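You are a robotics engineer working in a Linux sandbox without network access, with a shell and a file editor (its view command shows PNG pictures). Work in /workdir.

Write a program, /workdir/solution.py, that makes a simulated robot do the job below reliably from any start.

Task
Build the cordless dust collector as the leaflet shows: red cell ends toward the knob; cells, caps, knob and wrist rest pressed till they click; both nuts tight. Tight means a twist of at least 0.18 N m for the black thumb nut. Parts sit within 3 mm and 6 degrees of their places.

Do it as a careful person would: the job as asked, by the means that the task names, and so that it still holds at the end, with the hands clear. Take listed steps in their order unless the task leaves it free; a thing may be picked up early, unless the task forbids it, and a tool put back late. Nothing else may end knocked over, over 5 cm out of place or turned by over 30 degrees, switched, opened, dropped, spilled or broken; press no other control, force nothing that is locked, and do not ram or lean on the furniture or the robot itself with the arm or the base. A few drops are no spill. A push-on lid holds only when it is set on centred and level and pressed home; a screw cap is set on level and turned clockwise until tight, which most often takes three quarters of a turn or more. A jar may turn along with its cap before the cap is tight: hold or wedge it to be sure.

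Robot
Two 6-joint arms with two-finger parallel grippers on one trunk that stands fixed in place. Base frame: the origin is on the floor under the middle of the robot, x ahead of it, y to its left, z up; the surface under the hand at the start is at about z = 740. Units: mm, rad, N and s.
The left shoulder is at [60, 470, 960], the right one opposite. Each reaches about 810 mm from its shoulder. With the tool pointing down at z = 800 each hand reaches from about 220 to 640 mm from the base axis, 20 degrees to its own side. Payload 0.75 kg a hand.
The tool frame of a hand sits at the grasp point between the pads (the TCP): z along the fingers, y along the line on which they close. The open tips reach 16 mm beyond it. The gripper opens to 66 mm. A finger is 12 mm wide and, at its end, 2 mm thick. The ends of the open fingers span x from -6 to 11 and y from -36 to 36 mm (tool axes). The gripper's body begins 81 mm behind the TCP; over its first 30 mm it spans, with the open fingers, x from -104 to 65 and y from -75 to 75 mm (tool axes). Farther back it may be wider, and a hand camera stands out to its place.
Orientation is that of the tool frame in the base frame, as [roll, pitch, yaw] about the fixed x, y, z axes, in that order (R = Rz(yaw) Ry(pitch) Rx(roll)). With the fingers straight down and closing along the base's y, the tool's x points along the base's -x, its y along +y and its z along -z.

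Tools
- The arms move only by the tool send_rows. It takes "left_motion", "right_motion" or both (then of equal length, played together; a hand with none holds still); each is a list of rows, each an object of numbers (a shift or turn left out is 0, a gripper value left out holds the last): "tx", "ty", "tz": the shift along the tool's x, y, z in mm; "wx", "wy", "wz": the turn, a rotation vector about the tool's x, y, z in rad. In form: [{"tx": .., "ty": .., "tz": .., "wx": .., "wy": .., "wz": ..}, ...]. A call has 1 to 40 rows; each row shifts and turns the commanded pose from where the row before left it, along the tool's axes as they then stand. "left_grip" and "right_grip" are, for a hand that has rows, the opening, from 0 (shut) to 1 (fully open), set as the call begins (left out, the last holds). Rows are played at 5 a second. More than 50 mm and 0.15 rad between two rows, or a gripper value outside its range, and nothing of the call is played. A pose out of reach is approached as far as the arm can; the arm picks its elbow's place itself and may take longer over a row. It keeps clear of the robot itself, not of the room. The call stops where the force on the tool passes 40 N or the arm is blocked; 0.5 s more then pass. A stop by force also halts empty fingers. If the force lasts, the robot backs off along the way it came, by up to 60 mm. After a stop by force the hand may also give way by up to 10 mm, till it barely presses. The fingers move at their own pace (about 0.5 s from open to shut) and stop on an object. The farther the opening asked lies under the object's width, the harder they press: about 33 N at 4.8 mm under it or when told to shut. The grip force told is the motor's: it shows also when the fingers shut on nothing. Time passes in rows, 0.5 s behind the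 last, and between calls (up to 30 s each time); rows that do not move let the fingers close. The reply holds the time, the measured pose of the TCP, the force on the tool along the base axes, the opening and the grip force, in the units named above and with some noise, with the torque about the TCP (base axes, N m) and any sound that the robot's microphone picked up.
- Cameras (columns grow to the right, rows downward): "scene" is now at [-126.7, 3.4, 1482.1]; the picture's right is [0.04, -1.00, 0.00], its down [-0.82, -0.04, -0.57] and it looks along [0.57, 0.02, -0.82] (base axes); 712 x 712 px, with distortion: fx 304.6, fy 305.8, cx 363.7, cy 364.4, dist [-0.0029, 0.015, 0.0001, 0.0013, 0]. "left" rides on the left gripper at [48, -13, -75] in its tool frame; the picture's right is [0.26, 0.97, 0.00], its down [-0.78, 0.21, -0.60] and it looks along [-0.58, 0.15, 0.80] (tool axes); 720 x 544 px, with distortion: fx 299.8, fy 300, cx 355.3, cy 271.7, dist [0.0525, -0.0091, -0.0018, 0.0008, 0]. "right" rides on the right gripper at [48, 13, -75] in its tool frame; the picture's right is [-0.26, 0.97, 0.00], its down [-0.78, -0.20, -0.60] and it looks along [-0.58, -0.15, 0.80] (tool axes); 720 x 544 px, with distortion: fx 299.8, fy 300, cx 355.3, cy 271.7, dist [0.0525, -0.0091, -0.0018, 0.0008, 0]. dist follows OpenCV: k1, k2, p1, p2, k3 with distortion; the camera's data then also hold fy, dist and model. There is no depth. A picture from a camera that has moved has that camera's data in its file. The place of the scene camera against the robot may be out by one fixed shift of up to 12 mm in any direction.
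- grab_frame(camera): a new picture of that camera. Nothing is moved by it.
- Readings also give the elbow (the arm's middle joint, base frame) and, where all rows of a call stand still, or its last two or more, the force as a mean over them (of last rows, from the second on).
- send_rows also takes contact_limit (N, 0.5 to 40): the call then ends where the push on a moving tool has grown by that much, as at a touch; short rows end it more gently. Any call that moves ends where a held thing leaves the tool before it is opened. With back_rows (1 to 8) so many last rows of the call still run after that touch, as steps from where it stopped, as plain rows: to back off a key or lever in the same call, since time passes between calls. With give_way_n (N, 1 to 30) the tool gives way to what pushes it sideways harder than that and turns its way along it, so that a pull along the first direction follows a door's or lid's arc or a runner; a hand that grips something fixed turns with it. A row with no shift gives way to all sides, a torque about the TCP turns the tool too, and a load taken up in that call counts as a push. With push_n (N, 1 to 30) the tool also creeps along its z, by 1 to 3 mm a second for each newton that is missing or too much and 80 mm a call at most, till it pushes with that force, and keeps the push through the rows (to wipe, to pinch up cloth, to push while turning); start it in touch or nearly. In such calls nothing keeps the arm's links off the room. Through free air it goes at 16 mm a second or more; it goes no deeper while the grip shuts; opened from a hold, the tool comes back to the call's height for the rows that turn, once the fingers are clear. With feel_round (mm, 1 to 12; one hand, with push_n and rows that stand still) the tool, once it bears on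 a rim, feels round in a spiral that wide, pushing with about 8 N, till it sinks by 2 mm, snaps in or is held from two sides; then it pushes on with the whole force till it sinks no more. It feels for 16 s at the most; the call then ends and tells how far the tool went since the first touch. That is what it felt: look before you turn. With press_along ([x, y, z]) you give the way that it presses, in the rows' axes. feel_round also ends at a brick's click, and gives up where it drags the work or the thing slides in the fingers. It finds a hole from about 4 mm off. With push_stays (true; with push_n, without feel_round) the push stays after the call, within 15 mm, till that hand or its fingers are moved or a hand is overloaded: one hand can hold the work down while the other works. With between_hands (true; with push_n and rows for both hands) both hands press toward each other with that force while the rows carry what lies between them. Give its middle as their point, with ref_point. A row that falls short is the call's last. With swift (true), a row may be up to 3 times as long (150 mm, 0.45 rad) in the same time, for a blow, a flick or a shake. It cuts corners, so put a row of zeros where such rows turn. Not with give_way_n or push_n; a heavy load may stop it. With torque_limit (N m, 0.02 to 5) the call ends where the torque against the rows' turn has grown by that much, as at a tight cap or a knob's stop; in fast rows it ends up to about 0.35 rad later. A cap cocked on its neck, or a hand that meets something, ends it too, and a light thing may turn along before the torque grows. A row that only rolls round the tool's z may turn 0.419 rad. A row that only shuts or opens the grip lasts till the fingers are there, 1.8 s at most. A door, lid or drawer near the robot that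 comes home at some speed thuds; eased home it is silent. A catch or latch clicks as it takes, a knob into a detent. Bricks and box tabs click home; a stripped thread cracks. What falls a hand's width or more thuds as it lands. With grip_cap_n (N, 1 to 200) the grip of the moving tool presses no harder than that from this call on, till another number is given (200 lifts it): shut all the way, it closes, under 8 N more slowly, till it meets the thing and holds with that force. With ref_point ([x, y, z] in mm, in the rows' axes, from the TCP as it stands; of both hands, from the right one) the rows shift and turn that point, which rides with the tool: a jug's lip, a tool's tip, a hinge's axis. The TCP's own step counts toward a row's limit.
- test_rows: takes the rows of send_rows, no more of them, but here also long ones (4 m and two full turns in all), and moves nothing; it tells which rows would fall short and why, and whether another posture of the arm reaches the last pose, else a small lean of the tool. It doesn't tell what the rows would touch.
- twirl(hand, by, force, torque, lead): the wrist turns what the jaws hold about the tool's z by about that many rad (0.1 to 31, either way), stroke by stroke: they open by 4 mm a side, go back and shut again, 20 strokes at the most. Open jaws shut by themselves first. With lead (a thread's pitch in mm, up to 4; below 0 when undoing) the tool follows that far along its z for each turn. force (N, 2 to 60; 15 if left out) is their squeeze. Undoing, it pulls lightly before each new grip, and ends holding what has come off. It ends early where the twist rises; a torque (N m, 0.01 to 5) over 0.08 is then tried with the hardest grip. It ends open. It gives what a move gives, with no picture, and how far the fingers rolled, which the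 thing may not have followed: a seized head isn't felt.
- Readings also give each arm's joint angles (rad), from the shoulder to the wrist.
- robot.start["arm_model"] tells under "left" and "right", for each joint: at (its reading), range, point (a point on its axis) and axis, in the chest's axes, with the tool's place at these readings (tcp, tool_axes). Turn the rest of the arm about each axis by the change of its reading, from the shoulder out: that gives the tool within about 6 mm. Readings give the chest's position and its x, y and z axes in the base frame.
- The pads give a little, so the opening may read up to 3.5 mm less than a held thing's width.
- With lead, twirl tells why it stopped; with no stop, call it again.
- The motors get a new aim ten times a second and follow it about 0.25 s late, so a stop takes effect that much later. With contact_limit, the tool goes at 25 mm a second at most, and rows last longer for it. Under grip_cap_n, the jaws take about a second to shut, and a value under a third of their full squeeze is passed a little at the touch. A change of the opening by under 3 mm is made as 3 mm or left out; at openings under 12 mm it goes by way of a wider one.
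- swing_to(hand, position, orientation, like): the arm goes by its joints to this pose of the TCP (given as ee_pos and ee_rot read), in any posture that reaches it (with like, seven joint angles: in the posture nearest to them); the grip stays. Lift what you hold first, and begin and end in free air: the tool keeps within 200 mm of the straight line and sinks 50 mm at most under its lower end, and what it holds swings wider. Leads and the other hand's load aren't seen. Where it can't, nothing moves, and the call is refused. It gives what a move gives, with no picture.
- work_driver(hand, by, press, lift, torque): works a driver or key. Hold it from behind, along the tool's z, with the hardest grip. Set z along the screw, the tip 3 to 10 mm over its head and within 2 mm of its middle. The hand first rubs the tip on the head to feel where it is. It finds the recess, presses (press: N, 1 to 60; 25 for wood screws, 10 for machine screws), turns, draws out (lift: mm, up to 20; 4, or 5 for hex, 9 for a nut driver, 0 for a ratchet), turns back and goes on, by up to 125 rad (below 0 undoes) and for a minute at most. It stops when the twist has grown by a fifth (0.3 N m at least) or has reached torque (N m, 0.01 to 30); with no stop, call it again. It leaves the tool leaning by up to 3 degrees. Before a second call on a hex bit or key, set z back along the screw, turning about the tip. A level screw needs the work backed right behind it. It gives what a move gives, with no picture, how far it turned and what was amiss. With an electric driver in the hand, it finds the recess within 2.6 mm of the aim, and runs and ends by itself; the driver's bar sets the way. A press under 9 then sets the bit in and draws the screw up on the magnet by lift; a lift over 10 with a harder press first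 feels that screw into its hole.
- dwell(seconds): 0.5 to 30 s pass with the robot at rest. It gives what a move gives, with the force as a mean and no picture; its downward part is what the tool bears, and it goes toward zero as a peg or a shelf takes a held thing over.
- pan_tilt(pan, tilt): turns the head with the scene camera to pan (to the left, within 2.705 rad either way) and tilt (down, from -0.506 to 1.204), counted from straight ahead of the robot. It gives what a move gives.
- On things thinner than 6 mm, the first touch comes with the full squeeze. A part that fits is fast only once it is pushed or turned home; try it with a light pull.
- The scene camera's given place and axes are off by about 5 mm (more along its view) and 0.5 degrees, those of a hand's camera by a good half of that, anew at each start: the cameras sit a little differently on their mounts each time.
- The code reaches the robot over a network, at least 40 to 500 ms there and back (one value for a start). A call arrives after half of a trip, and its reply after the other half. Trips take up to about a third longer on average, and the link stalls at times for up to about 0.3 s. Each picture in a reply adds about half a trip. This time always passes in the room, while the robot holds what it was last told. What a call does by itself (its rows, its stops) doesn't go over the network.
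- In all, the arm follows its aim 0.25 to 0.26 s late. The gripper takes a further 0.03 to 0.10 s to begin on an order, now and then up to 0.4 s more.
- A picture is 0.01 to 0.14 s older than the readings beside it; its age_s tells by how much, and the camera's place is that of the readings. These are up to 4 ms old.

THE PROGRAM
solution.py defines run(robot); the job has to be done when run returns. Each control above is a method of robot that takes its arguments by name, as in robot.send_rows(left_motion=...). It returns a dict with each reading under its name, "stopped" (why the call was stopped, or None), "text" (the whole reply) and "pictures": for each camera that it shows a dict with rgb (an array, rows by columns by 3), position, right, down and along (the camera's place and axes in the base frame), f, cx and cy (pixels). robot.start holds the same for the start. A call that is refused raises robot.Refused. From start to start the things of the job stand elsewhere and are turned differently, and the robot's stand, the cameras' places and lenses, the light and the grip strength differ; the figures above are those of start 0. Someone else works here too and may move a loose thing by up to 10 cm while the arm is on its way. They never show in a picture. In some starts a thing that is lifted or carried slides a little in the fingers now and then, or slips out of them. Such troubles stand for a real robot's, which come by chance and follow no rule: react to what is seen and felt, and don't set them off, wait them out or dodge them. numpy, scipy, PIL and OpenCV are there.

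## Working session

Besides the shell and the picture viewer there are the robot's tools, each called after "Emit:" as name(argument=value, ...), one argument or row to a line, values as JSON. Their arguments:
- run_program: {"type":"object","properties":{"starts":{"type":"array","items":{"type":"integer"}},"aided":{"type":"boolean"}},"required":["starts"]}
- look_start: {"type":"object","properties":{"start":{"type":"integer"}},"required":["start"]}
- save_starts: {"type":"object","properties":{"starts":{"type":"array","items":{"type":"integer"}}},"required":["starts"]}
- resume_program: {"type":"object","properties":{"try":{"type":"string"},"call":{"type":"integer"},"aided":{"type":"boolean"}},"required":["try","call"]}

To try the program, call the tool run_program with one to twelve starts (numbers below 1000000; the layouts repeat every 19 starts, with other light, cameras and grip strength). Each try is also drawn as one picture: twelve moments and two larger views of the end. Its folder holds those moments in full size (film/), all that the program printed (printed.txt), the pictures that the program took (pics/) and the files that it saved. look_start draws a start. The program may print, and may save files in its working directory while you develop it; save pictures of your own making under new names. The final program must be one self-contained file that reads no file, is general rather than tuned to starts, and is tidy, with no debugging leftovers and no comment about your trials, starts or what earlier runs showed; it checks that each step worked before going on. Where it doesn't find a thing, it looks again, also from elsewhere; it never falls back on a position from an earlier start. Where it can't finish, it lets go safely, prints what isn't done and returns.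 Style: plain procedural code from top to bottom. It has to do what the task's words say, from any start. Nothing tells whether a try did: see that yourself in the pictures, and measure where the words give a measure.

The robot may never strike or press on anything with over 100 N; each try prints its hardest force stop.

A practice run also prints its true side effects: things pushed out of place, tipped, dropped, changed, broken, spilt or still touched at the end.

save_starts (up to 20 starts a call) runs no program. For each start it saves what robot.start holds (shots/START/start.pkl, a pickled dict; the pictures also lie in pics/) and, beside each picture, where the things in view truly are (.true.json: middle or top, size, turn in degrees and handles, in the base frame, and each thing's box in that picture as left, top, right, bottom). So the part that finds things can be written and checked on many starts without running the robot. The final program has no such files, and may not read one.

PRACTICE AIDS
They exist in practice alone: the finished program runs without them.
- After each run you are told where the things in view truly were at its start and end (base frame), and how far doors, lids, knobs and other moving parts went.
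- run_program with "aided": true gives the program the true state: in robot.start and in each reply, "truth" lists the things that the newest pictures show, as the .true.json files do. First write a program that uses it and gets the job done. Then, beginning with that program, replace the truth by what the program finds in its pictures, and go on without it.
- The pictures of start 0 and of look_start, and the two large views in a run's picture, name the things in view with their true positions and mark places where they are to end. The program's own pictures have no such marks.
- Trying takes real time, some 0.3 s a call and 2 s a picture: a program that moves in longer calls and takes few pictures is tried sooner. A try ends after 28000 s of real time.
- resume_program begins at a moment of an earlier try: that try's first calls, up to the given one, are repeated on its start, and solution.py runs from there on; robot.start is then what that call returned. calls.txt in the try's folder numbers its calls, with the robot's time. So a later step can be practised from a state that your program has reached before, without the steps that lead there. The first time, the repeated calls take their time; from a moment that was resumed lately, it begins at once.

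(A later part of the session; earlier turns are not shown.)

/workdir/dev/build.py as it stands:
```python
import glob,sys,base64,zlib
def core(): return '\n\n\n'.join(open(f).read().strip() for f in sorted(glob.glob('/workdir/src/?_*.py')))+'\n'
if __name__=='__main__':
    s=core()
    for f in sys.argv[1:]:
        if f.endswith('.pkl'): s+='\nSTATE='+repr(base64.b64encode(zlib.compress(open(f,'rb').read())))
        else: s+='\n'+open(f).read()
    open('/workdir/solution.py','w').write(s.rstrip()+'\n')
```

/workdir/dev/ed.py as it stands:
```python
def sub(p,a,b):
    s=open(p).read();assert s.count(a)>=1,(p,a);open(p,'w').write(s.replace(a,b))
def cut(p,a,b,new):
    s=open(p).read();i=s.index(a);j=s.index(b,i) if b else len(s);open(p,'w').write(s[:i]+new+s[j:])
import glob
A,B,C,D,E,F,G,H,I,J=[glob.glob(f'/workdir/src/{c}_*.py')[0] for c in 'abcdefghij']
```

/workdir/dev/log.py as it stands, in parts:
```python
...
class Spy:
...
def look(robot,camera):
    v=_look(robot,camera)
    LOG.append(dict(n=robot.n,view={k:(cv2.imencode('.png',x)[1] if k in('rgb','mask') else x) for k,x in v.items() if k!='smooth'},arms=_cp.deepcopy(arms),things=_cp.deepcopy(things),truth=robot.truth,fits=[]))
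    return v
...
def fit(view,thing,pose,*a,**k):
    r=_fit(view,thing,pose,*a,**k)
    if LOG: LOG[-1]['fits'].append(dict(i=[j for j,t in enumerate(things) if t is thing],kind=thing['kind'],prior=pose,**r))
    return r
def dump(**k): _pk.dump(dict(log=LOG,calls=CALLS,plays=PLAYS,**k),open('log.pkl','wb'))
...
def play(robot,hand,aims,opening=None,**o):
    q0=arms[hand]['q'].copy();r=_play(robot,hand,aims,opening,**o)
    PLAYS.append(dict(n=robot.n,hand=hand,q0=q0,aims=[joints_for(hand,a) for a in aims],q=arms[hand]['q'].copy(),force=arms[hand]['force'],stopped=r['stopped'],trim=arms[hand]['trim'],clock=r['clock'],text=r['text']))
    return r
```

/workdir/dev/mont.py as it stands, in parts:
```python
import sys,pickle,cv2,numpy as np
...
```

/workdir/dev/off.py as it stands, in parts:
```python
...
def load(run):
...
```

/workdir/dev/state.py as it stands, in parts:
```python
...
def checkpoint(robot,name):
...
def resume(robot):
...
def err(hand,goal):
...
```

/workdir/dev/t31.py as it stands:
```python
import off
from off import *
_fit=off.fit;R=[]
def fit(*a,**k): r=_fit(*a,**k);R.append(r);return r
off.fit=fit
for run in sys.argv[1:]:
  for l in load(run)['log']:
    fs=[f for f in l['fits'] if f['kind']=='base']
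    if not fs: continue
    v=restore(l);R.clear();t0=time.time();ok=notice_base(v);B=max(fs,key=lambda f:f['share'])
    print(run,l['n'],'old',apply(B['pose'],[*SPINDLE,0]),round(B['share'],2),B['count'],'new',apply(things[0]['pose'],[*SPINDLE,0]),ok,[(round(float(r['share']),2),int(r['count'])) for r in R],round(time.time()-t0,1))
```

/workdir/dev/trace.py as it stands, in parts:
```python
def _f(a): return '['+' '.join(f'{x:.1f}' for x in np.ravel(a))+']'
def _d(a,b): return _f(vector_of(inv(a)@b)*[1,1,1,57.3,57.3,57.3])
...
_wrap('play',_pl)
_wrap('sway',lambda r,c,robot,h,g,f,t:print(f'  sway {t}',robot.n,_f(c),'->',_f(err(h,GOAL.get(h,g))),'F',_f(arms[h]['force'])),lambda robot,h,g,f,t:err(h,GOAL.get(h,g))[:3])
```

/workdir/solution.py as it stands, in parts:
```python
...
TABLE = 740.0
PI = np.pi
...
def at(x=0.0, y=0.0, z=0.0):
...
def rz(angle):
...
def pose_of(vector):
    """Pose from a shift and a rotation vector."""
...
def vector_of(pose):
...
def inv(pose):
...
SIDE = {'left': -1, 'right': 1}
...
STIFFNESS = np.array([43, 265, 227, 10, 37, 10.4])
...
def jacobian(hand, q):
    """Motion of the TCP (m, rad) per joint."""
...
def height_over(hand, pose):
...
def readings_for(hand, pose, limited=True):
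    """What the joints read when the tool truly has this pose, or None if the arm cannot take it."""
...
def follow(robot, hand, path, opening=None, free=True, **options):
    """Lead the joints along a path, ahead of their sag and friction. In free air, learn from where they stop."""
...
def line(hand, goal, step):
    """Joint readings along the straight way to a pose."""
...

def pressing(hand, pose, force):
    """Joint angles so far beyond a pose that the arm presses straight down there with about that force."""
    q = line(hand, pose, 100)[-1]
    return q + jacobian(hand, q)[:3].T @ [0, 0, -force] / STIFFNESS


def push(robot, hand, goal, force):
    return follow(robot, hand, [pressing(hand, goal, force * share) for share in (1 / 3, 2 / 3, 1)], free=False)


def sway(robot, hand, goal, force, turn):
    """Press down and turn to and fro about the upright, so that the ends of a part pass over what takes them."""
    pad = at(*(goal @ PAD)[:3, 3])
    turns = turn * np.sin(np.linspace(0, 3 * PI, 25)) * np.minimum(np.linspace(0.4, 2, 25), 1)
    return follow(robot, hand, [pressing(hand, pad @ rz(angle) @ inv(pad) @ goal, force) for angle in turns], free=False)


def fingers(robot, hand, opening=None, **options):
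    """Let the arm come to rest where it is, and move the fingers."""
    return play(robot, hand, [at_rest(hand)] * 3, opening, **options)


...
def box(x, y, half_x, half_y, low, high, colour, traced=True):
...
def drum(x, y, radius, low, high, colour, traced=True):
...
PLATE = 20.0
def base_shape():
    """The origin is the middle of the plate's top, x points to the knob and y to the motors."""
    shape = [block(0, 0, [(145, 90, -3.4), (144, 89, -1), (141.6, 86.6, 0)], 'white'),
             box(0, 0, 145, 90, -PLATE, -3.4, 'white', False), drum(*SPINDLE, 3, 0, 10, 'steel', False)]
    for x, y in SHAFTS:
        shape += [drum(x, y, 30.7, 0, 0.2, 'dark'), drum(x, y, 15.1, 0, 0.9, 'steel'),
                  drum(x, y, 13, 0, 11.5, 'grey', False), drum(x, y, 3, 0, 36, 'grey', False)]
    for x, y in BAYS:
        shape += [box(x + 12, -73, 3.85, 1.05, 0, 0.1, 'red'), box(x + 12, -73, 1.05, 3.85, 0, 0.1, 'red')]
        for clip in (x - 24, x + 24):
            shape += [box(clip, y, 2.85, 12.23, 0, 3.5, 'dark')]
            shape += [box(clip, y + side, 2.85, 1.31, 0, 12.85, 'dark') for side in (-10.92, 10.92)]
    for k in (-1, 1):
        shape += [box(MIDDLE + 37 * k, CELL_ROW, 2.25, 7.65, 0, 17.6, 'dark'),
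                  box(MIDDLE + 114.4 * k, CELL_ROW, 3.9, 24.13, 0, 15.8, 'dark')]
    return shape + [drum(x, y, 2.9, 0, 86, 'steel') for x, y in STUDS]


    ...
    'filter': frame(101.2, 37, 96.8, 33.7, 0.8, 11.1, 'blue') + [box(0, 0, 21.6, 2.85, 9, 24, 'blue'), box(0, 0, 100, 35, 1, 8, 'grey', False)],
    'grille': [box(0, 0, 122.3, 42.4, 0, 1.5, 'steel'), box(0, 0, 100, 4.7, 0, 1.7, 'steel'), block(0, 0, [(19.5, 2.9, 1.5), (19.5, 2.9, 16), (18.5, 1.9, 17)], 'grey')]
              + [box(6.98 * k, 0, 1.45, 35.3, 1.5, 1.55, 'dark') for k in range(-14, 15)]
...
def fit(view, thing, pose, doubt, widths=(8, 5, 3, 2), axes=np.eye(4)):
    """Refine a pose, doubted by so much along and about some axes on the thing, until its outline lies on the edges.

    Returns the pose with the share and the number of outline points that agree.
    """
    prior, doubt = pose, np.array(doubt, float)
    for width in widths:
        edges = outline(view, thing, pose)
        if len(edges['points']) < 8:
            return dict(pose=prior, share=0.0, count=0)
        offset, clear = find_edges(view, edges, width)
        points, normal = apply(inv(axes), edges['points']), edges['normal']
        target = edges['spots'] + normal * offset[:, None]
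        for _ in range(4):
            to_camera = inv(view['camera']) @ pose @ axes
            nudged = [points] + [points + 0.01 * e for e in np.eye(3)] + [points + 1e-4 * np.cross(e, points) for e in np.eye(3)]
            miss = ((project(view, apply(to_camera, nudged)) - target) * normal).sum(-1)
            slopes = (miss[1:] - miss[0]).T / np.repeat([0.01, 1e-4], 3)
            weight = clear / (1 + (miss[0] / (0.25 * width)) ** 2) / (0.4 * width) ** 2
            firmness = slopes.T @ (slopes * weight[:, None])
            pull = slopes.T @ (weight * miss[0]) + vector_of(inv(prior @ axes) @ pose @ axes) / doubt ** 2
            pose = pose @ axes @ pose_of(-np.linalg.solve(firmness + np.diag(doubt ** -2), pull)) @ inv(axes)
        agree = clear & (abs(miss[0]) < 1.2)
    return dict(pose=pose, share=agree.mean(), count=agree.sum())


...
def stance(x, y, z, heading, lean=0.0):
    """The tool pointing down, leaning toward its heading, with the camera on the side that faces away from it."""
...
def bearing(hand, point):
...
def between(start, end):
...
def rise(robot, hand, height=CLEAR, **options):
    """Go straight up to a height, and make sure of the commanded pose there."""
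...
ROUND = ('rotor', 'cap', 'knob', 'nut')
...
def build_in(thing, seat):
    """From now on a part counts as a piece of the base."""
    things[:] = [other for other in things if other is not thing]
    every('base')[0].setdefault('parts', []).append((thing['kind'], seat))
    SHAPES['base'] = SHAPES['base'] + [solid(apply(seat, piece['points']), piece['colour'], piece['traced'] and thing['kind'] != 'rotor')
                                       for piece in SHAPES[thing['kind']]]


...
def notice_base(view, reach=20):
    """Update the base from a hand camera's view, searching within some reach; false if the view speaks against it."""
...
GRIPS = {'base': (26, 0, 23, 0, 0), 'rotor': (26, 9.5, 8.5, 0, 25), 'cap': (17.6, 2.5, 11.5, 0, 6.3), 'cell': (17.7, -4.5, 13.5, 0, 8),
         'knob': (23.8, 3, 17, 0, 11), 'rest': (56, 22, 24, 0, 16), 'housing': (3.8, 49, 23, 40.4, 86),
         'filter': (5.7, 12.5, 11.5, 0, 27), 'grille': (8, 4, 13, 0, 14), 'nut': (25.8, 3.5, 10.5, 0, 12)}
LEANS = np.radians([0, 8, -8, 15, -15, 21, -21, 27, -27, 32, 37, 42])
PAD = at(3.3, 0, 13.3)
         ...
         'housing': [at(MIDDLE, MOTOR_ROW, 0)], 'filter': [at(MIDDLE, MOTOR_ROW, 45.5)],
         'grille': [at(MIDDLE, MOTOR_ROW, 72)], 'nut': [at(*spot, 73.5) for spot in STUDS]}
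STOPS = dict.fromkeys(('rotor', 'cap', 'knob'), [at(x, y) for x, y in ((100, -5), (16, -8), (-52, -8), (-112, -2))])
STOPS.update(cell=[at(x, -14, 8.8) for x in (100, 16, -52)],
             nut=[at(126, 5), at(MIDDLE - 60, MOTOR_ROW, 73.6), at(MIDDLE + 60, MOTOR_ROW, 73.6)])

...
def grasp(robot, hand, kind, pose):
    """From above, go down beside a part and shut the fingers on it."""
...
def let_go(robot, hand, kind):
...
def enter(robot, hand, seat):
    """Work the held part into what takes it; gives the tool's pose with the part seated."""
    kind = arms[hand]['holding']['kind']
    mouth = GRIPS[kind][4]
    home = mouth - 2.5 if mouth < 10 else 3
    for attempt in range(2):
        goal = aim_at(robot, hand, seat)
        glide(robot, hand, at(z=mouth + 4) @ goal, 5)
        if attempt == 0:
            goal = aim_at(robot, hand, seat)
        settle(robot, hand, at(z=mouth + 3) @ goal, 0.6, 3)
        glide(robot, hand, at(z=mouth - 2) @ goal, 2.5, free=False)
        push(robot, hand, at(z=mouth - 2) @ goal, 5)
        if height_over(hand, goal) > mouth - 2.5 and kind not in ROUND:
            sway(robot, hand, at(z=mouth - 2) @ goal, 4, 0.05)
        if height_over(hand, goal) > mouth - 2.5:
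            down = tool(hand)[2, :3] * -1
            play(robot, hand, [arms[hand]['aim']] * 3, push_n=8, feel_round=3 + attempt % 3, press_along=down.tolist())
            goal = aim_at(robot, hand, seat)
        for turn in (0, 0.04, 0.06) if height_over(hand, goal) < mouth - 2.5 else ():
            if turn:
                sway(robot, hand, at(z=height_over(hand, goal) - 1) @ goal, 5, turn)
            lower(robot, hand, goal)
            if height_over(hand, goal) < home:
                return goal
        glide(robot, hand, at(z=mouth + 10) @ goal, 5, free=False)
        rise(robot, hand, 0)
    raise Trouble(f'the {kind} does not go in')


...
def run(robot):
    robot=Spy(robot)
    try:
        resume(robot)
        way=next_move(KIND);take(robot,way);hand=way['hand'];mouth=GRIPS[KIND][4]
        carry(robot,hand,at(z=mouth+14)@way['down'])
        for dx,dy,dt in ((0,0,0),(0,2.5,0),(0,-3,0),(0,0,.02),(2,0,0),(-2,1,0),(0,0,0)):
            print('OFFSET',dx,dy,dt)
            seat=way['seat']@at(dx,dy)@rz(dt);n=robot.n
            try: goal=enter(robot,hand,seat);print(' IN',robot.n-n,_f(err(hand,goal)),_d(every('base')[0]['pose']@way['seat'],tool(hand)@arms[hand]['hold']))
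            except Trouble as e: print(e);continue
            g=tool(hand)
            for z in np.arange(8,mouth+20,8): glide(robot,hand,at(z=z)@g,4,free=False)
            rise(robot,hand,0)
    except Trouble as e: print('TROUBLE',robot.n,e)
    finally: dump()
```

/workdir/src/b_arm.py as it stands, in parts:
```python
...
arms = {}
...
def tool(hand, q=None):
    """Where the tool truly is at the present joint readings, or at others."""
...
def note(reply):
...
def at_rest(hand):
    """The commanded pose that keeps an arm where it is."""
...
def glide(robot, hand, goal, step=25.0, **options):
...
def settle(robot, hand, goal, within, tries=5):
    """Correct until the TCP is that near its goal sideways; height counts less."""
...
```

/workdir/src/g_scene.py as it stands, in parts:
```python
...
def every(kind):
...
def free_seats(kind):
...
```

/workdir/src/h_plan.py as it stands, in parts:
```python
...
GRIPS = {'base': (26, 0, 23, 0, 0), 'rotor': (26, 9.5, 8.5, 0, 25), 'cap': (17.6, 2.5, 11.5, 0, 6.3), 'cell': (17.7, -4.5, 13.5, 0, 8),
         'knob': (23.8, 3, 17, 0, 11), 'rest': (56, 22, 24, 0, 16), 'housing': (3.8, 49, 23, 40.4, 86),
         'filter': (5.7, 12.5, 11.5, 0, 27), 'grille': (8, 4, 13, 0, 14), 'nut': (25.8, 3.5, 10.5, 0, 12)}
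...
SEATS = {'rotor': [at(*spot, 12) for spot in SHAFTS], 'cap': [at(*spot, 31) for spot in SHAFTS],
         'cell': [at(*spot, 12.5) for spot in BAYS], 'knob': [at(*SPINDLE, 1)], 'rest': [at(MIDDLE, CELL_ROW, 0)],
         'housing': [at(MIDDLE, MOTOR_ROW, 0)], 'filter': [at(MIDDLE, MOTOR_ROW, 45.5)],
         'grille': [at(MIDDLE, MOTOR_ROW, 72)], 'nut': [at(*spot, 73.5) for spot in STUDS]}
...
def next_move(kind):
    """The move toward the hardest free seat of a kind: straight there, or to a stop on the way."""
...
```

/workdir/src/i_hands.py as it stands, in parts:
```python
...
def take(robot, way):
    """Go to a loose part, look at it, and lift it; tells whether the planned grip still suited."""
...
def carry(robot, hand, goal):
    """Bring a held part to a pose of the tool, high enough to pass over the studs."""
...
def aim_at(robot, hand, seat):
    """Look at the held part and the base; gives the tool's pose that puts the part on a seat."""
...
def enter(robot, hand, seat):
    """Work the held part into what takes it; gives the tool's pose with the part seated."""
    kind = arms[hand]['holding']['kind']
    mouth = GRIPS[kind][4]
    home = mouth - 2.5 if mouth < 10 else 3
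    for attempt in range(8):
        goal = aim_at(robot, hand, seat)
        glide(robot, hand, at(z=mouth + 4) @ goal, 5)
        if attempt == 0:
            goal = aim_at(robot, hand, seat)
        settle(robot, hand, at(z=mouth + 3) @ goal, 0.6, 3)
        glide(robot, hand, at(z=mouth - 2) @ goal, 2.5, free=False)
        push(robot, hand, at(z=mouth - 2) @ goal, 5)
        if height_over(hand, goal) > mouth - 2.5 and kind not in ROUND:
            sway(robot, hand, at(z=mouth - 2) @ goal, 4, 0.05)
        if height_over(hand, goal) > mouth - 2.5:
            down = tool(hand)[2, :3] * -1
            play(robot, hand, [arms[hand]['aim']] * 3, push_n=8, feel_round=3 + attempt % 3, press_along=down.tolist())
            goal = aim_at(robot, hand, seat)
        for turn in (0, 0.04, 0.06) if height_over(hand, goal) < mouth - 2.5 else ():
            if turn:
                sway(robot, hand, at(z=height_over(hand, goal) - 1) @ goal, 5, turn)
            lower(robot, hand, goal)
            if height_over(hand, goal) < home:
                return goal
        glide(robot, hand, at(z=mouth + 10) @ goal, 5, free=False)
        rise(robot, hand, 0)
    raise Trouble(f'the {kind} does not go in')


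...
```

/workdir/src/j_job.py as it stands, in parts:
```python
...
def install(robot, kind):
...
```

View /workdir/v.png

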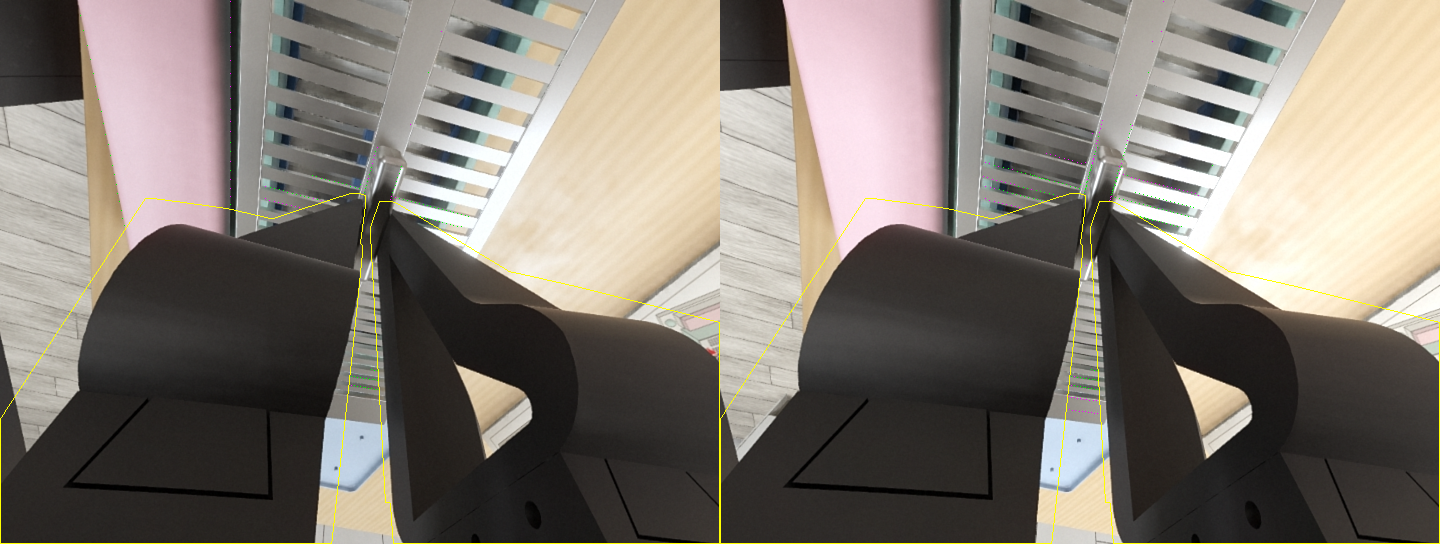

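```bash
cd /workdir/dev; python3 - <<'E'
from off import *
for l in load('025')['log'][5:11]: print(l['n'],np.linalg.det(l['fits'][0]['pose']).round(6),end='; ')
from ed import *
sub(D,"return dict(pose=pose, share=agree.mean(), count=agree.sum())","return dict(pose=pose_of(vector_of(pose)), share=agree.mean(), count=agree.sum())")
cut(B,'def pressing','def fingers','''def pressing(hand, pose, force):
    """Joint angles so far beyond a pose that the arm presses there with about that force, given as a vector."""
    q = line(hand, pose, 100)[-1]
    return q + jacobian(hand, q)[:3].T @ force / STIFFNESS


def push(robot, hand, goal, force):
    return follow(robot, hand, [pressing(hand, goal, [0, 0, -force * share]) for share in (1 / 3, 2 / 3, 1)], free=False)


def sway(robot, hand, goal, turn):
    """Press down, turn to and fro and rock lengthwise, so that the free end of a part passes over what takes it."""
    pad, along = at(*(goal @ PAD)[:3, 3]), goal[:3, 0] * [1, 1, 0]
    return follow(robot, hand, [pressing(hand, pad @ rz(turn * np.sin(3 * t)) @ inv(pad) @ goal, 2.5 * np.sin(t) * along - [0, 0, 5])
                                for t in np.linspace(0, 2 * PI, 39)], free=False)


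''')
sub(I,'''        if height_over(hand, goal) > mouth - 2.5 and kind not in ROUND:
            sway(robot, hand, at(z=mouth - 2) @ goal, 4, 0.05)
''','')
sub(I,"sway(robot, hand, at(z=height_over(hand, goal) - 1) @ goal, 5, turn)","sway(robot, hand, at(z=height_over(hand, goal) - 2) @ goal, turn)")
sub(H,"(8, 4, 13, 0, 14)","(8, 4, 13, 0, 15.5)");sub(H,"40.4, 86)","40.4, 87)");sub(H,"(25.8, 3.5, 10.5, 0, 12)","(25.8, 3.5, 10.5, 0, 13.5)")
sub(C,"drum(x, y, 2.9, 0, 86, 'steel')","drum(x, y, 2.9, 0, 86.5, 'steel')")
sub('trace.py',"robot,h,g,f,t:","robot,h,g,t:")
E
cd ..;python3 dev/build.py dev/log.py dev/state.py dev/trace.py runs/023_start0/cp_filter.pkl dev/x10.py; sed -i 's/for attempt in range(8)/for attempt in range(2)/' solution.py
```

```text
515 1.0; 517 1.000001; 525 1.000018; 533 1.000608; 546 1.02027; 548 1.02027; 
```

Emit:
resume_program(
  try="023_start0",
  call=485,
)

```text
start 0: the program ran to its end; ended at 876 s after 132 calls; force stops 0; side effects: dust grille is still touched; picture: runs/026_start0/film.png
truly, at the start (base frame, mm): collector base middle [431.0, 62.0, 793.0], turned -88.0 degrees; fan rotor middle [539.0, -160.0, 753.0], turned -90.0 degrees; fan rotor middle [538.0, -248.0, 753.0], turned -90.0 degrees; fan rotor middle [538.0, -336.0, 753.0], turned -90.0 degrees; fan housing middle [543.0, 372.0, 780.0], turned -88.0 degrees; pleated filter middle [431.0, 368.0, 764.0], turned -88.0 degrees; collector grille middle [323.0, 365.0, 760.0], turned -88.0 degrees; rotor cap middle [464.0, -140.0, 751.0], turned -90.0 degrees; rotor cap middle [464.0, -183.0, 751.0], turned -90.0 degrees; rotor cap middle [464.0, -226.0, 751.0], turned -90.0 degrees; battery cell middle [392.0, -160.0, 757.0], turned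 -90.0 degrees; battery cell middle [392.0, -248.0, 757.0], turned -90.0 degrees; battery cell middle [459.0, -413.0, 749.0], turned 8.0 degrees; black thumb nut middle [366.0, -366.0, 751.0], turned -24.0 degrees; black thumb nut middle [463.0, -313.0, 751.0], turned -90.0 degrees; wrist rest middle [303.0, -247.0, 767.0], turned -90.0 degrees
truly, at the end (base frame, mm): collector base middle [348.0, 57.0, 793.0], turned -80.0 degrees; fan housing middle [384.0, 81.0, 796.0], turned -80.0 degrees; pleated filter middle [383.0, 80.0, 818.0], turned -80.0 degrees; collector grille middle [385.0, 81.0, 873.0], turned -79.0 degrees; black thumb nut middle [364.0, -366.0, 751.0], turned -24.0 degrees; black thumb nut middle [462.0, -314.0, 751.0], turned -90.0 degrees; wrist rest middle [292.0, 65.0, 783.0], turned -80.0 degrees; speed knob middle [318.0, -77.0, 771.0], turned -82.0 degrees; beige collector part tray middle [431.0, 368.0, 746.0], turned -88.0 degrees; blue collector part tray middle [420.0, -248.0, 749.0], turned -90.0 degrees; dust collector leaflet middle [771.0, 28.0, 873.0], turned -89.0 degrees
2.0, 2.6, -15.5] | row 3 (left hand): sank
  base 0.75/43 [-0.0 -0.8 -0.1 0.0 -0.0 0.0]
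  at [-0.8 1.9 0.9 -0.2 -0.5 -0.3]
 IN 9 [-0.8 1.9 0.9 -0.2 -0.5 -0.3] [-1.9 -0.3 0.9 -0.5 -0.7 179.7]
OFFSET 0 2.5 0
  base 0.62/24 [-0.0 0.9 0.0 -0.0 0.0 0.0]
  base 0.59/23 [-0.0 -0.7 0.1 0.0 -0.0 -0.0]
  push 5 517 [0.8 -0.9 15.7] -> [0.8 -0.9 15.7] F [-1.5 -0.1 10.3]
  TEXT 518 the left : [-4.3, 2.4, -15.6] | row 3 (left hand): sank
  base 0.75/42 [-0.0 0.1 -0.1 -0.0 0.0 0.1]
  at [-3.4 1.5 1.1 -0.3 -0.6 -0.3]
 IN 10 [-2.4 -0.4 0.7 0.2 0.3 -0.3] [-0.1 0.0 0.7 0.4 0.4 179.7]
OFFSET 0 -3 0
  base 0.55/22 [-0.0 0.2 -0.0 0.0 -0.0 -0.1]
  base 0.62/24 [0.0 0.0 0.1 -0.0 0.0 0.0]
  push 5 533 [0.2 -1.5 15.8] -> [0.2 -1.6 15.7] F [-0.1 1.9 11.5]
  TEXT 534 the left : [3.1, -0.9, -1.3]
  base 0.61/23 [0.0 0.2 -0.1 0.0 0.0 0.0]
  base 0.55/21 [-0.0 -0.2 0.1 -0.0 0.0 0.0]
  push 5 543 [-0.1 -0.1 15.7] -> [-0.1 -0.1 15.6] F [4.0 -5.1 12.4]
  TEXT 544 the left : [-1.4, 0.8, -7.4] | row 3 (left hand): sank
  base 0.59/22 [-0.0 -0.0 -0.0 0.0 -0.0 -0.0]
  sway 0.04 547 [-0.2 -0.5 9.5] -> [2.0 2.9 1.6 0.4 -0.1 0.3] F [-4.8 5.6 1.0]
 IN 23 [2.0 2.7 1.5 0.3 -0.1 0.3] [-2.4 -0.5 1.5 -0.5 0.2 -179.7]
OFFSET 0 0 0.02
  base 0.67/26 [-0.0 -0.1 -0.0 0.0 0.0 0.0]
  base 0.59/23 [0.0 0.0 0.0 -0.0 -0.0 0.0]
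  push 5 560 [1.4 -0.9 15.6] -> [1.5 -0.9 15.5] F [2.7 -1.2 11.8]
  TEXT 561 the left : [-5.7, 1.4, -7.5] | row 3 (left hand): sank
  base 0.58/22 [0.0 -0.1 0.0 -0.0 -0.0 -0.0]
  sway 0.04 564 [-3.3 -1.0 9.4] -> [-0.6 1.9 3.8 0.5 0.1 -0.1] F [-3.3 4.6 1.9]
 IN 13 [-0.1 0.7 1.4 0.3 0.0 0.0] [-0.7 0.1 1.4 -0.4 0.0 -178.8]
OFFSET 2 0 0
  base 0.56/22 [-0.0 0.3 -0.0 -0.0 0.0 0.0]
  base 0.56/22 [0.0 -0.2 0.0 0.0 0.0 0.1]
  push 5 579 [1.4 0.7 15.8] -> [1.4 0.7 15.7] F [2.4 -1.8 12.3]
  TEXT 580 the left : [-4.9, 2.0, -7.5] | row 3 (left hand): sank
  base 0.58/22 [-0.0 -0.3 0.0 -0.0 -0.0 0.0]
  sway 0.04 583 [-2.0 1.3 9.4] -> [-0.8 3.1 1.5 0.6 0.3 0.1] F [-6.0 6.5 0.4]
 IN 13 [-0.3 2.1 1.4 0.5 0.2 0.2] [-0.3 -0.0 1.4 -0.8 -0.2 -179.8]
OFFSET -2 1 0
  base 0.53/20 [-0.0 0.5 -0.1 0.0 -0.0 -0.0]
  base 0.58/22 [-0.0 0.1 0.0 -0.0 -0.0 -0.2]
  push 5 597 [1.0 -1.4 15.5] -> [-0.5 0.5 9.8] F [-1.9 1.9 3.0]
 IN 10 [-0.2 -0.6 1.1 -0.3 -0.1 -0.1] [-1.3 0.7 1.0 -0.6 -0.1 180.0]
OFFSET 0 0 0
  base 0.56/22 [-0.0 -0.3 0.0 0.0 0.0 0.1]
  base 0.57/23 [-0.0 0.3 -0.0 0.0 -0.0 -0.0]
  push 5 611 [0.6 0.2 15.5] -> [-0.2 1.9 8.7] F [1.0 -1.0 2.1]
 IN 10 [0.3 0.4 1.0 0.1 -0.0 0.0] [-0.4 0.4 1.0 -0.2 0.0 -180.0]
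```

```bash
cd /workdir; cat > dev/x11.py <<'E'
def tq(r,h): return _f(np.array(r[h+'_ft_torque'])*100)
def run(robot):
    robot=Spy(robot)
    try:
        resume(robot)
        if free_seats('grille'): install(robot,'grille');checkpoint(robot,'grille')
        SEATS['nut'][:]=SEATS['nut'][1:]
        way=next_move('nut');take(robot,way);hand=way['hand'];mouth=GRIPS['nut'][4];seat=way['seat']
        carry(robot,hand,at(z=mouth+14)@way['down'])
        goal=aim_at(robot,hand,seat);glide(robot,hand,at(z=mouth+4)@goal,5);goal=aim_at(robot,hand,seat)
        settle(robot,hand,at(z=mouth+3)@goal,.6,3)
        checkpoint(robot,'overnut')
        glide(robot,hand,at(z=mouth-2)@goal,2.5,free=False);push(robot,hand,at(z=mouth-2)@goal,5)
        play(robot,hand,[arms[hand]['aim']]*3,push_n=8,feel_round=3,press_along=(-tool(hand)[2,:3]).tolist())
        goal=aim_at(robot,hand,seat);print('H',_f(err(hand,goal)),arms[hand]['q'])
        for i in range(6):
            r=note(robot.twirl(hand=hand,by=6.28,force=20,torque=0.25,lead=1.0))
            print('TW',robot.n,r['clock'],_f(err(hand,goal)),arms[hand]['q'][5].round(2),tq(r,hand),r['stopped'],[l for l in r['text'].split('\n') if l.strip() and not l.startswith(_KEYS)])
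            arms[hand].update(aim=at_rest(hand),synced=False)
            v=look(robot,hand);t=arms[hand]['holding'];t['pose']=every('base')[0]['pose']@seat@at(z=max(0,err(hand,goal)[2]))
            f=fit(v,t,t['pose'],[1,1,4,.01,.01,.01]);print('  nut',f['share'],f['count'],_d(every('base')[0]['pose']@seat,f['pose']))
            if r['stopped']: break
    except Trouble as e: print('TROUBLE',robot.n,e)
    finally: dump()
E
python3 dev/build.py dev/log.py dev/state.py dev/trace.py runs/023_start0/cp_filter.pkl dev/x11.py
```

```text
(no output)
```

Emit:
resume_program(
  try="023_start0",
  call=485,
)

```text
start 0: the program ran to its end; ended at 841 s after 51 calls; force stops 0; side effects: dust grille is still touched; dust nut1 is still touched; picture: runs/027_start0/film.png
truly, at the start (base frame, mm): collector base middle [431.0, 62.0, 793.0], turned -88.0 degrees; fan rotor middle [539.0, -160.0, 753.0], turned -90.0 degrees; fan rotor middle [538.0, -248.0, 753.0], turned -90.0 degrees; fan rotor middle [538.0, -336.0, 753.0], turned -90.0 degrees; fan housing middle [543.0, 372.0, 780.0], turned -88.0 degrees; pleated filter middle [431.0, 368.0, 764.0], turned -88.0 degrees; collector grille middle [323.0, 365.0, 760.0], turned -88.0 degrees; rotor cap middle [464.0, -140.0, 751.0], turned -90.0 degrees; rotor cap middle [464.0, -183.0, 751.0], turned -90.0 degrees; rotor cap middle [464.0, -226.0, 751.0], turned -90.0 degrees; battery cell middle [392.0, -160.0, 757.0], turned -90.0 degrees; battery cell middle [392.0, -248.0, 757.0], turned -90.0 degrees; battery cell middle [459.0, -413.0, 749.0], turned 8.0 degrees; black thumb nut middle [366.0, -366.0, 751.0], turned -24.0 degrees; black thumb nut middle [463.0, -313.0, 751.0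], turned -90.0 degrees; wrist rest middle [303.0, -247.0, 767.0], turned -90.0 degrees
truly, at the end (base frame, mm): collector base middle [354.0, 60.0, 793.0], turned -77.0 degrees; fan housing middle [388.0, 87.0, 796.0], turned -77.0 degrees; pleated filter middle [387.0, 86.0, 818.0], turned -77.0 degrees; collector grille middle [388.0, 87.0, 840.0], turned -76.0 degrees; black thumb nut middle [364.0, -366.0, 751.0], turned -24.0 degrees; black thumb nut middle [414.0, -23.0, 848.0], turned -177.0 degrees; wrist rest middle [297.0, 66.0, 783.0], turned -77.0 degrees; speed knob middle [330.0, -75.0, 771.0], turned -79.0 degrees; blue collector part tray middle [420.0, -248.0, 749.0], turned -90.0 degrees; dust collector leaflet middle [771.0, 28.0, 873.0], turned -89.0 degrees; beige collector part tray middle [431.0, 368.0, 746.0], turned -88.0 degrees
PLAN grille cost 0.1 left lean 0 [326.0 362.0] -> [-18.0 40.0]
 grasp 492 [-0.3 0.3 0.3 -0.1 -0.1 -0.1] 7.3
  held 0.59/444 [0.4 -0.2 0.3 0.0 -0.0 0.1]
  base 0.56/22 [-0.0 -0.2 0.5 -0.4 -0.0 -0.1]
  base 0.64/25 [0.0 0.1 -0.1 0.0 0.0 0.0]
  push 5 502 [0.2 1.1 13.5] -> [-0.5 1.8 7.8] F [0.9 -2.6 1.2]
  push 4 505 [0.7 0.3 1.1] -> [0.7 0.3 1.0] F [1.3 -3.3 8.4]
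  base 0.70/45 [-0.2 0.0 -0.1 -0.0 -0.0 0.1]
  seated 0.96 838 [-0.4 1.1 1.4 -0.1 -0.2 -0.2]
CHECKPOINT grille call 509 clock 703.0
PLAN nut cost 0.0 right lean 0 [459.6 -312.8] -> [94.5 40.0]
 grasp 518 [-0.5 -0.9 -0.2 -0.1 0.2 -0.0] 24.7
  base 0.78/306 [-1.0 -0.0 1.2 -0.2 0.3 0.1]
  base 0.75/317 [0.3 0.3 0.6 -0.1 -0.0 0.0]
CHECKPOINT overnut call 528 clock 729.3
  push 5 530 [0.5 0.1 12.2] -> [0.1 -1.2 12.0] F [-6.2 -5.1 8.1]
  TEXT 531 the right : [-2.0, 0.5, -6.6] | row 3 (right hand): sank
  base 0.70/304 [-0.0 -0.1 -0.9 0.3 -0.1 -0.1]
H [-0.4 0.4 6.4 -2.1 1.3 0.0] [ 0.89  0.83  0.93  0.04  1.35 -0.02]
TW 533 807.0 [2.4 -0.3 -4.1 4.4 8.0 -177.1] 3.06 [2.0 1.0 11.0] None ['fingers rolled: 2.67', 'strokes: 5']
  nut 0.390625 25 [-0.7 1.1 5.1 -0.1 -0.0 0.0]
  STOP 535 twirl the arm has no room for the strokes
TW 535 840.5 [0.9 -5.6 -4.6 2.6 8.2 -177.9] 3.06 [-19.0 -3.0 7.0] the arm has no room for the strokes ['fingers rolled: 0.052', 'strokes: 3', 'stopped: the arm has no room for the strokes']
  nut 0.08695652173913043 4 [0.0 -0.6 3.0 0.0 -0.0 0.0]
```

```bash
cd /workdir; cat > dev/x12.py <<'E'
def tq(r,h): return _f(np.array(r[h+'_ft_torque'])*100)
def run(robot):
    robot=Spy(robot)
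    try:
        resume(robot)
        hand='right';seat=SEATS['nut'][1];mouth=13.5;base=every('base')[0];nut=arms[hand]['holding'];arm=arms[hand]
        goal=aim_at(robot,hand,seat)
        glide(robot,hand,at(z=mouth-2)@goal,2.5,free=False);push(robot,hand,at(z=mouth-2)@goal,5)
        if height_over(hand,goal)>mouth-2.5: play(robot,hand,[arms[hand]['aim']]*3,push_n=8,feel_round=3,press_along=(-tool(hand)[2,:3]).tolist())
        goal=aim_at(robot,hand,seat);h=height_over(hand,goal)
        let_go(robot,hand,'nut');checkpoint(robot,'nuton')
        nut['pose']=base['pose']@seat@at(z=h);B0=base['pose']
        for i in range(10):
            stud=base['pose']@seat
            def pose(a,z): return stance(*stud[:2,3],TABLE+PLATE+seat[2,3]+z+3.5+17.3,a)
            a0=bearing(hand,stud[:3,3]);a0=max((a0+2.75,a0-2.75),key=lambda a:-SIDE[hand]*readings_for(hand,pose(a,h),False)[5])
            q=readings_for(hand,pose(a0,h+18))
            follow(robot,hand,between(arm['q'],q),opening=44)
            v=look(robot,hand);notice_base(v);nut['pose']=base['pose']@seat@at(z=h)
            f=fit(v,nut,nut['pose'],[.5,.5,3,.01,.01,.01]);h=(inv(base['pose']@seat)@f['pose'])[2,3];stud=base['pose']@seat
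            print('NUT',robot.n,round(f['share'],2),f['count'],_d(stud,f['pose']),'base',_d(B0,base['pose']))
            grasp(robot,hand,'nut',pose(a0,h))
            stop=None;q6=arm['q'][5]
            for part in range(3):
                r=follow(robot,hand,[pressing(hand,pose(a0-a,h-a/6.28),[0,0,-6]) for a in np.arange(1,19)*.1+1.8*part],free=False,torque_limit=.25)
                print('  ',robot.n,round(arm['q'][5]-q6,2),tq(r,hand),_f(arm['force']),_f(tool(hand)[:3,3]-pose(0,0)[:3,3]),r['stopped'])
                if r['stopped']: stop=1;break
            h=h-abs(arm['q'][5]-q6)/6.28
            fingers(robot,hand);fingers(robot,hand,44);rise(robot,hand,tool(hand)[2,3]+18)
            if stop: break
        v=look(robot,hand);notice_base(v);f=fit(v,nut,base['pose']@seat@at(z=h),[.5,.5,3,.01,.01,.01]);print('END',_d(base['pose']@seat,f['pose']),_d(B0,base['pose']))
    except Trouble as e: print('TROUBLE',robot.n,e)
    finally: dump()
E
python3 dev/build.py dev/log.py dev/state.py dev/trace.py runs/027_start0/cp_overnut.pkl dev/x12.py; sed -i 's/^_wrap(.grasp.*//; s/^_wrap(.notice_base.*//' solution.py
```

```text
(no output)
```

Emit:
resume_program(
  try="027_start0",
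  call=528,
)

```text
start 0: the program ran to its end; ended at 765 s after 17 calls; force stops 0; side effects: none; picture: runs/028_start0/film.png
truly, at the start (base frame, mm): collector base middle [431.0, 62.0, 793.0], turned -88.0 degrees; fan rotor middle [539.0, -160.0, 753.0], turned -90.0 degrees; fan rotor middle [538.0, -248.0, 753.0], turned -90.0 degrees; fan rotor middle [538.0, -336.0, 753.0], turned -90.0 degrees; fan housing middle [543.0, 372.0, 780.0], turned -88.0 degrees; pleated filter middle [431.0, 368.0, 764.0], turned -88.0 degrees; collector grille middle [323.0, 365.0, 760.0], turned -88.0 degrees; rotor cap middle [464.0, -140.0, 751.0], turned -90.0 degrees; rotor cap middle [464.0, -183.0, 751.0], turned -90.0 degrees; rotor cap middle [464.0, -226.0, 751.0], turned -90.0 degrees; battery cell middle [392.0, -160.0, 757.0], turned -90.0 degrees; battery cell middle [392.0, -248.0, 757.0], turned -90.0 degrees; battery cell middle [459.0, -413.0, 749.0], turned 8.0 degrees; black thumb nut middle [366.0, -366.0, 751.0], turned -24.0 degrees; black thumb nut middle [463.0, -313.0, 751.0], turned -90.0 degrees; wrist rest middle [303.0, -247.0, 767.0], turned -90.0 degrees
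truly, at the end (base frame, mm): collector base middle [348.0, 57.0, 793.0], turned -80.0 degrees; fan housing middle [384.0, 81.0, 796.0], turned -80.0 degrees; pleated filter middle [383.0, 80.0, 818.0], turned -80.0 degrees; collector grille middle [385.0, 81.0, 840.0], turned -80.0 degrees; black thumb nut middle [364.0, -366.0, 751.0], turned -24.0 degrees; black thumb nut middle [416.0, -10.0, 848.0], turned -52.0 degrees; wrist rest middle [292.0, 65.0, 783.0], turned -80.0 degrees; speed knob middle [317.0, -77.0, 771.0], turned -82.0 degrees; blue collector part tray middle [420.0, -248.0, 749.0], turned -90.0 degrees; dust collector leaflet middle [771.0, 28.0, 873.0], turned -89.0 degrees; beige collector part tray middle [431.0, 368.0, 746.0], turned -88.0 degrees
  push 5 531 [1.0 0.1 12.5] -> [1.0 0.1 12.3] F [4.8 8.6 10.4]
  TEXT 532 the right : [1.8, 2.4, -0.5]
CHECKPOINT nuton call 537 clock 753.6
NUT 539 0.07 3 [0.0 0.0 12.7 0.0 0.0 0.0] base [-1.1 0.3 -0.3 0.5 0.1 -0.5]
TROUBLE 545 the fingers did not shut on the nut
```

```bash
cd /workdir/dev; python3 - <<'E'
from off import *
d=load('027')
print([(i,l['n'],[(f['kind'],f['pose'][2,3].round(1)) for f in l['fits']]) for i,l in enumerate(d['log'])])
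E
python3 see.py 027 7,9
```

```text
[(0, 487, [('grille', np.float64(752.8))]), (1, 494, [('grille', np.float64(778.4)), ('grille', np.float64(778.4))]), (2, 497, [('grille', np.float64(858.8)), ('base', np.float64(760.0))]), (3, 499, [('grille', np.float64(853.2)), ('base', np.float64(759.9))]), (4, 509, [('base', np.float64(759.9)), ('grille', np.float64(833.3))]), (5, 512, [('nut', np.float64(744.7))]), (6, 520, [('nut', np.float64(770.4))]), (7, 523, [('nut', np.float64(859.3)), ('base', np.float64(761.0))]), (8, 525, [('nut', np.float64(851.6)), ('base', np.float64(761.6))]), (9, 532, [('nut', np.float64(840.5)), ('base', np.float64(760.7))]), (10, 534, [('nut', np.float64(839.0))]), (11, 536, [('nut', np.float64(836.9))])]
7 call 523 nut 0.85 33
7 call 523 base 0.78 306
9 call 532 nut 0.76 28
9 call 532 base 0.7 304
```

View /workdir/v.png

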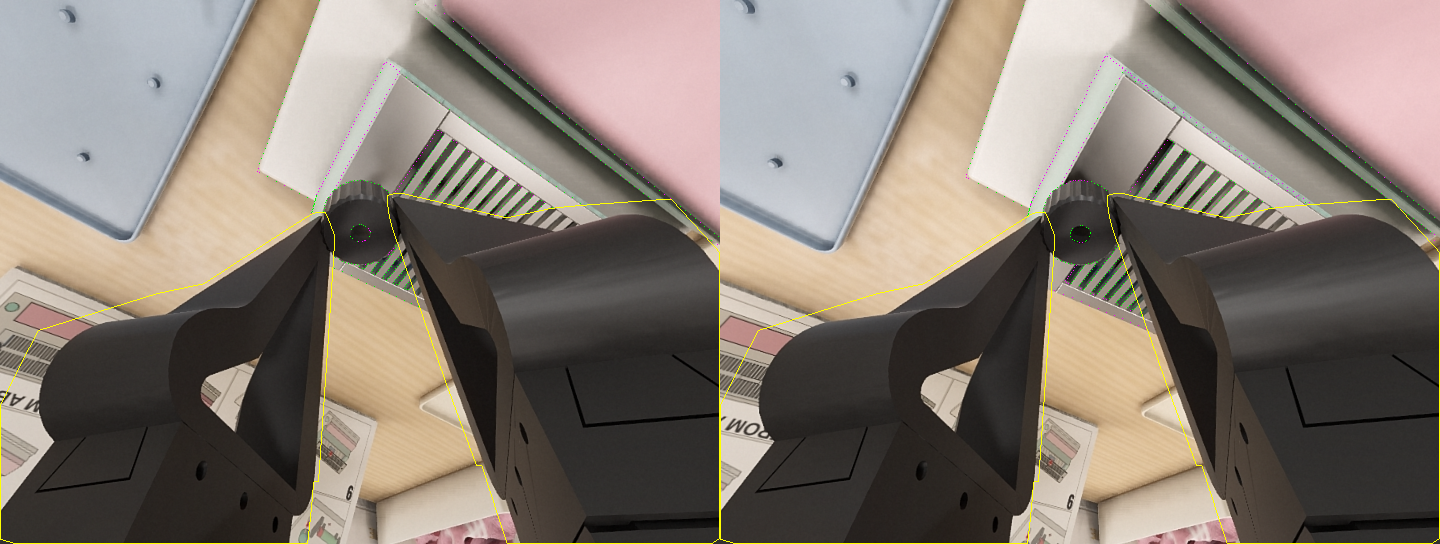

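```bash
cd /workdir/dev; python3 - <<'E'
from ed import *
cut(C,"    'grille': [","    'nut':","""    'grille': [box(0, 0, 122.3, 42.4, 0, 2.3, 'steel'), box(0, 0, 100, 4.7, 0, 2.5, 'steel'), box(0, 0, 19.3, 2.8, 2.3, 17.3, 'grey')]
              + [box(6.98 * k, 0, 1.45, 35.3, 2.3, 2.35, 'dark') for k in range(-14, 15)]
              + [drum(112.5 * k, 0, 3.65, 2.3, 2.35, 'face') for k in (-1, 1)],
""")
sub(H,"at(*spot, 73.5)","at(*spot, 74.3)");sub(H,"MOTOR_ROW, 73.6)","MOTOR_ROW, 74.4)")
sub(H,"(8, 4, 13, 0, 15.5)","(8, 5, 12.5, 0, 15)");sub(H,"(25.8, 3.5, 10.5, 0, 13.5)","(25.8, 3.5, 10.5, 0, 12.5)")
sub(G,"piece['traced'] and thing['kind'] != 'rotor')","piece['traced'] and piece['colour'] != 'dark')")
sub(I,"home = mouth - 2.5 if mouth < 10 else 3","home = mouth - 2.5 if mouth < 10 or kind == 'nut' else 3")
s=open('x12.py').read()
i=s.index("        goal=aim_at(robot,hand,seat)\n");j=s.index("h=height_over")
s=s[:i]+"        goal=enter(robot,hand,seat);"+s[j:]
open('x12.py','w').write(s)
E
python3 t31.py 027 028; cd ..; python3 dev/build.py dev/log.py dev/state.py dev/trace.py runs/027_start0/cp_overnut.pkl dev/x12.py; sed -i 's/^_wrap(.grasp.*//; s/^_wrap(.notice_base.*//' solution.py
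```

```text
027 497 old [317.31 -78.22 760.  ] 0.56 22 new [317.74 -78.24 759.1 ] False [(0.31, 62), (0.19, 38)] 0.4
027 499 old [317.51 -78.22 759.94] 0.64 25 new [317.53 -78.26 759.87] True [(0.67, 26)] 0.1
027 509 old [317.62 -78.03 759.86] 0.7 45 new [317.57 -78.24 759.93] True [(0.68, 42)] 0.1
027 523 old [317.59 -77.1  760.53] 0.78 306 new [317.6  -76.96 760.96] True [(0.66, 148), (0.66, 148)] 0.3
027 525 old [317.92 -77.32 761.27] 0.75 317 new [317.83 -77.13 761.56] True [(0.67, 151), (0.67, 151)] 0.3
027 532 old [317.67 -77.27 760.31] 0.7 304 new [317.92 -77.2  761.17] True [(0.57, 141), (0.57, 141)] 0.3
028 529 old [318.06 -77.39 761.04] 0.78 321 new [317.91 -77.2  761.36] True [(0.71, 155)] 0.1
028 533 old [318.2  -77.68 760.96] 0.75 331 new [318.09 -77.56 761.24] True [(0.72, 150)] 0.1
028 539 old [317.15 -76.24 759.99] 0.87 958 new [316.99 -76.46 759.33] True [(0.77, 237)] 0.2
```

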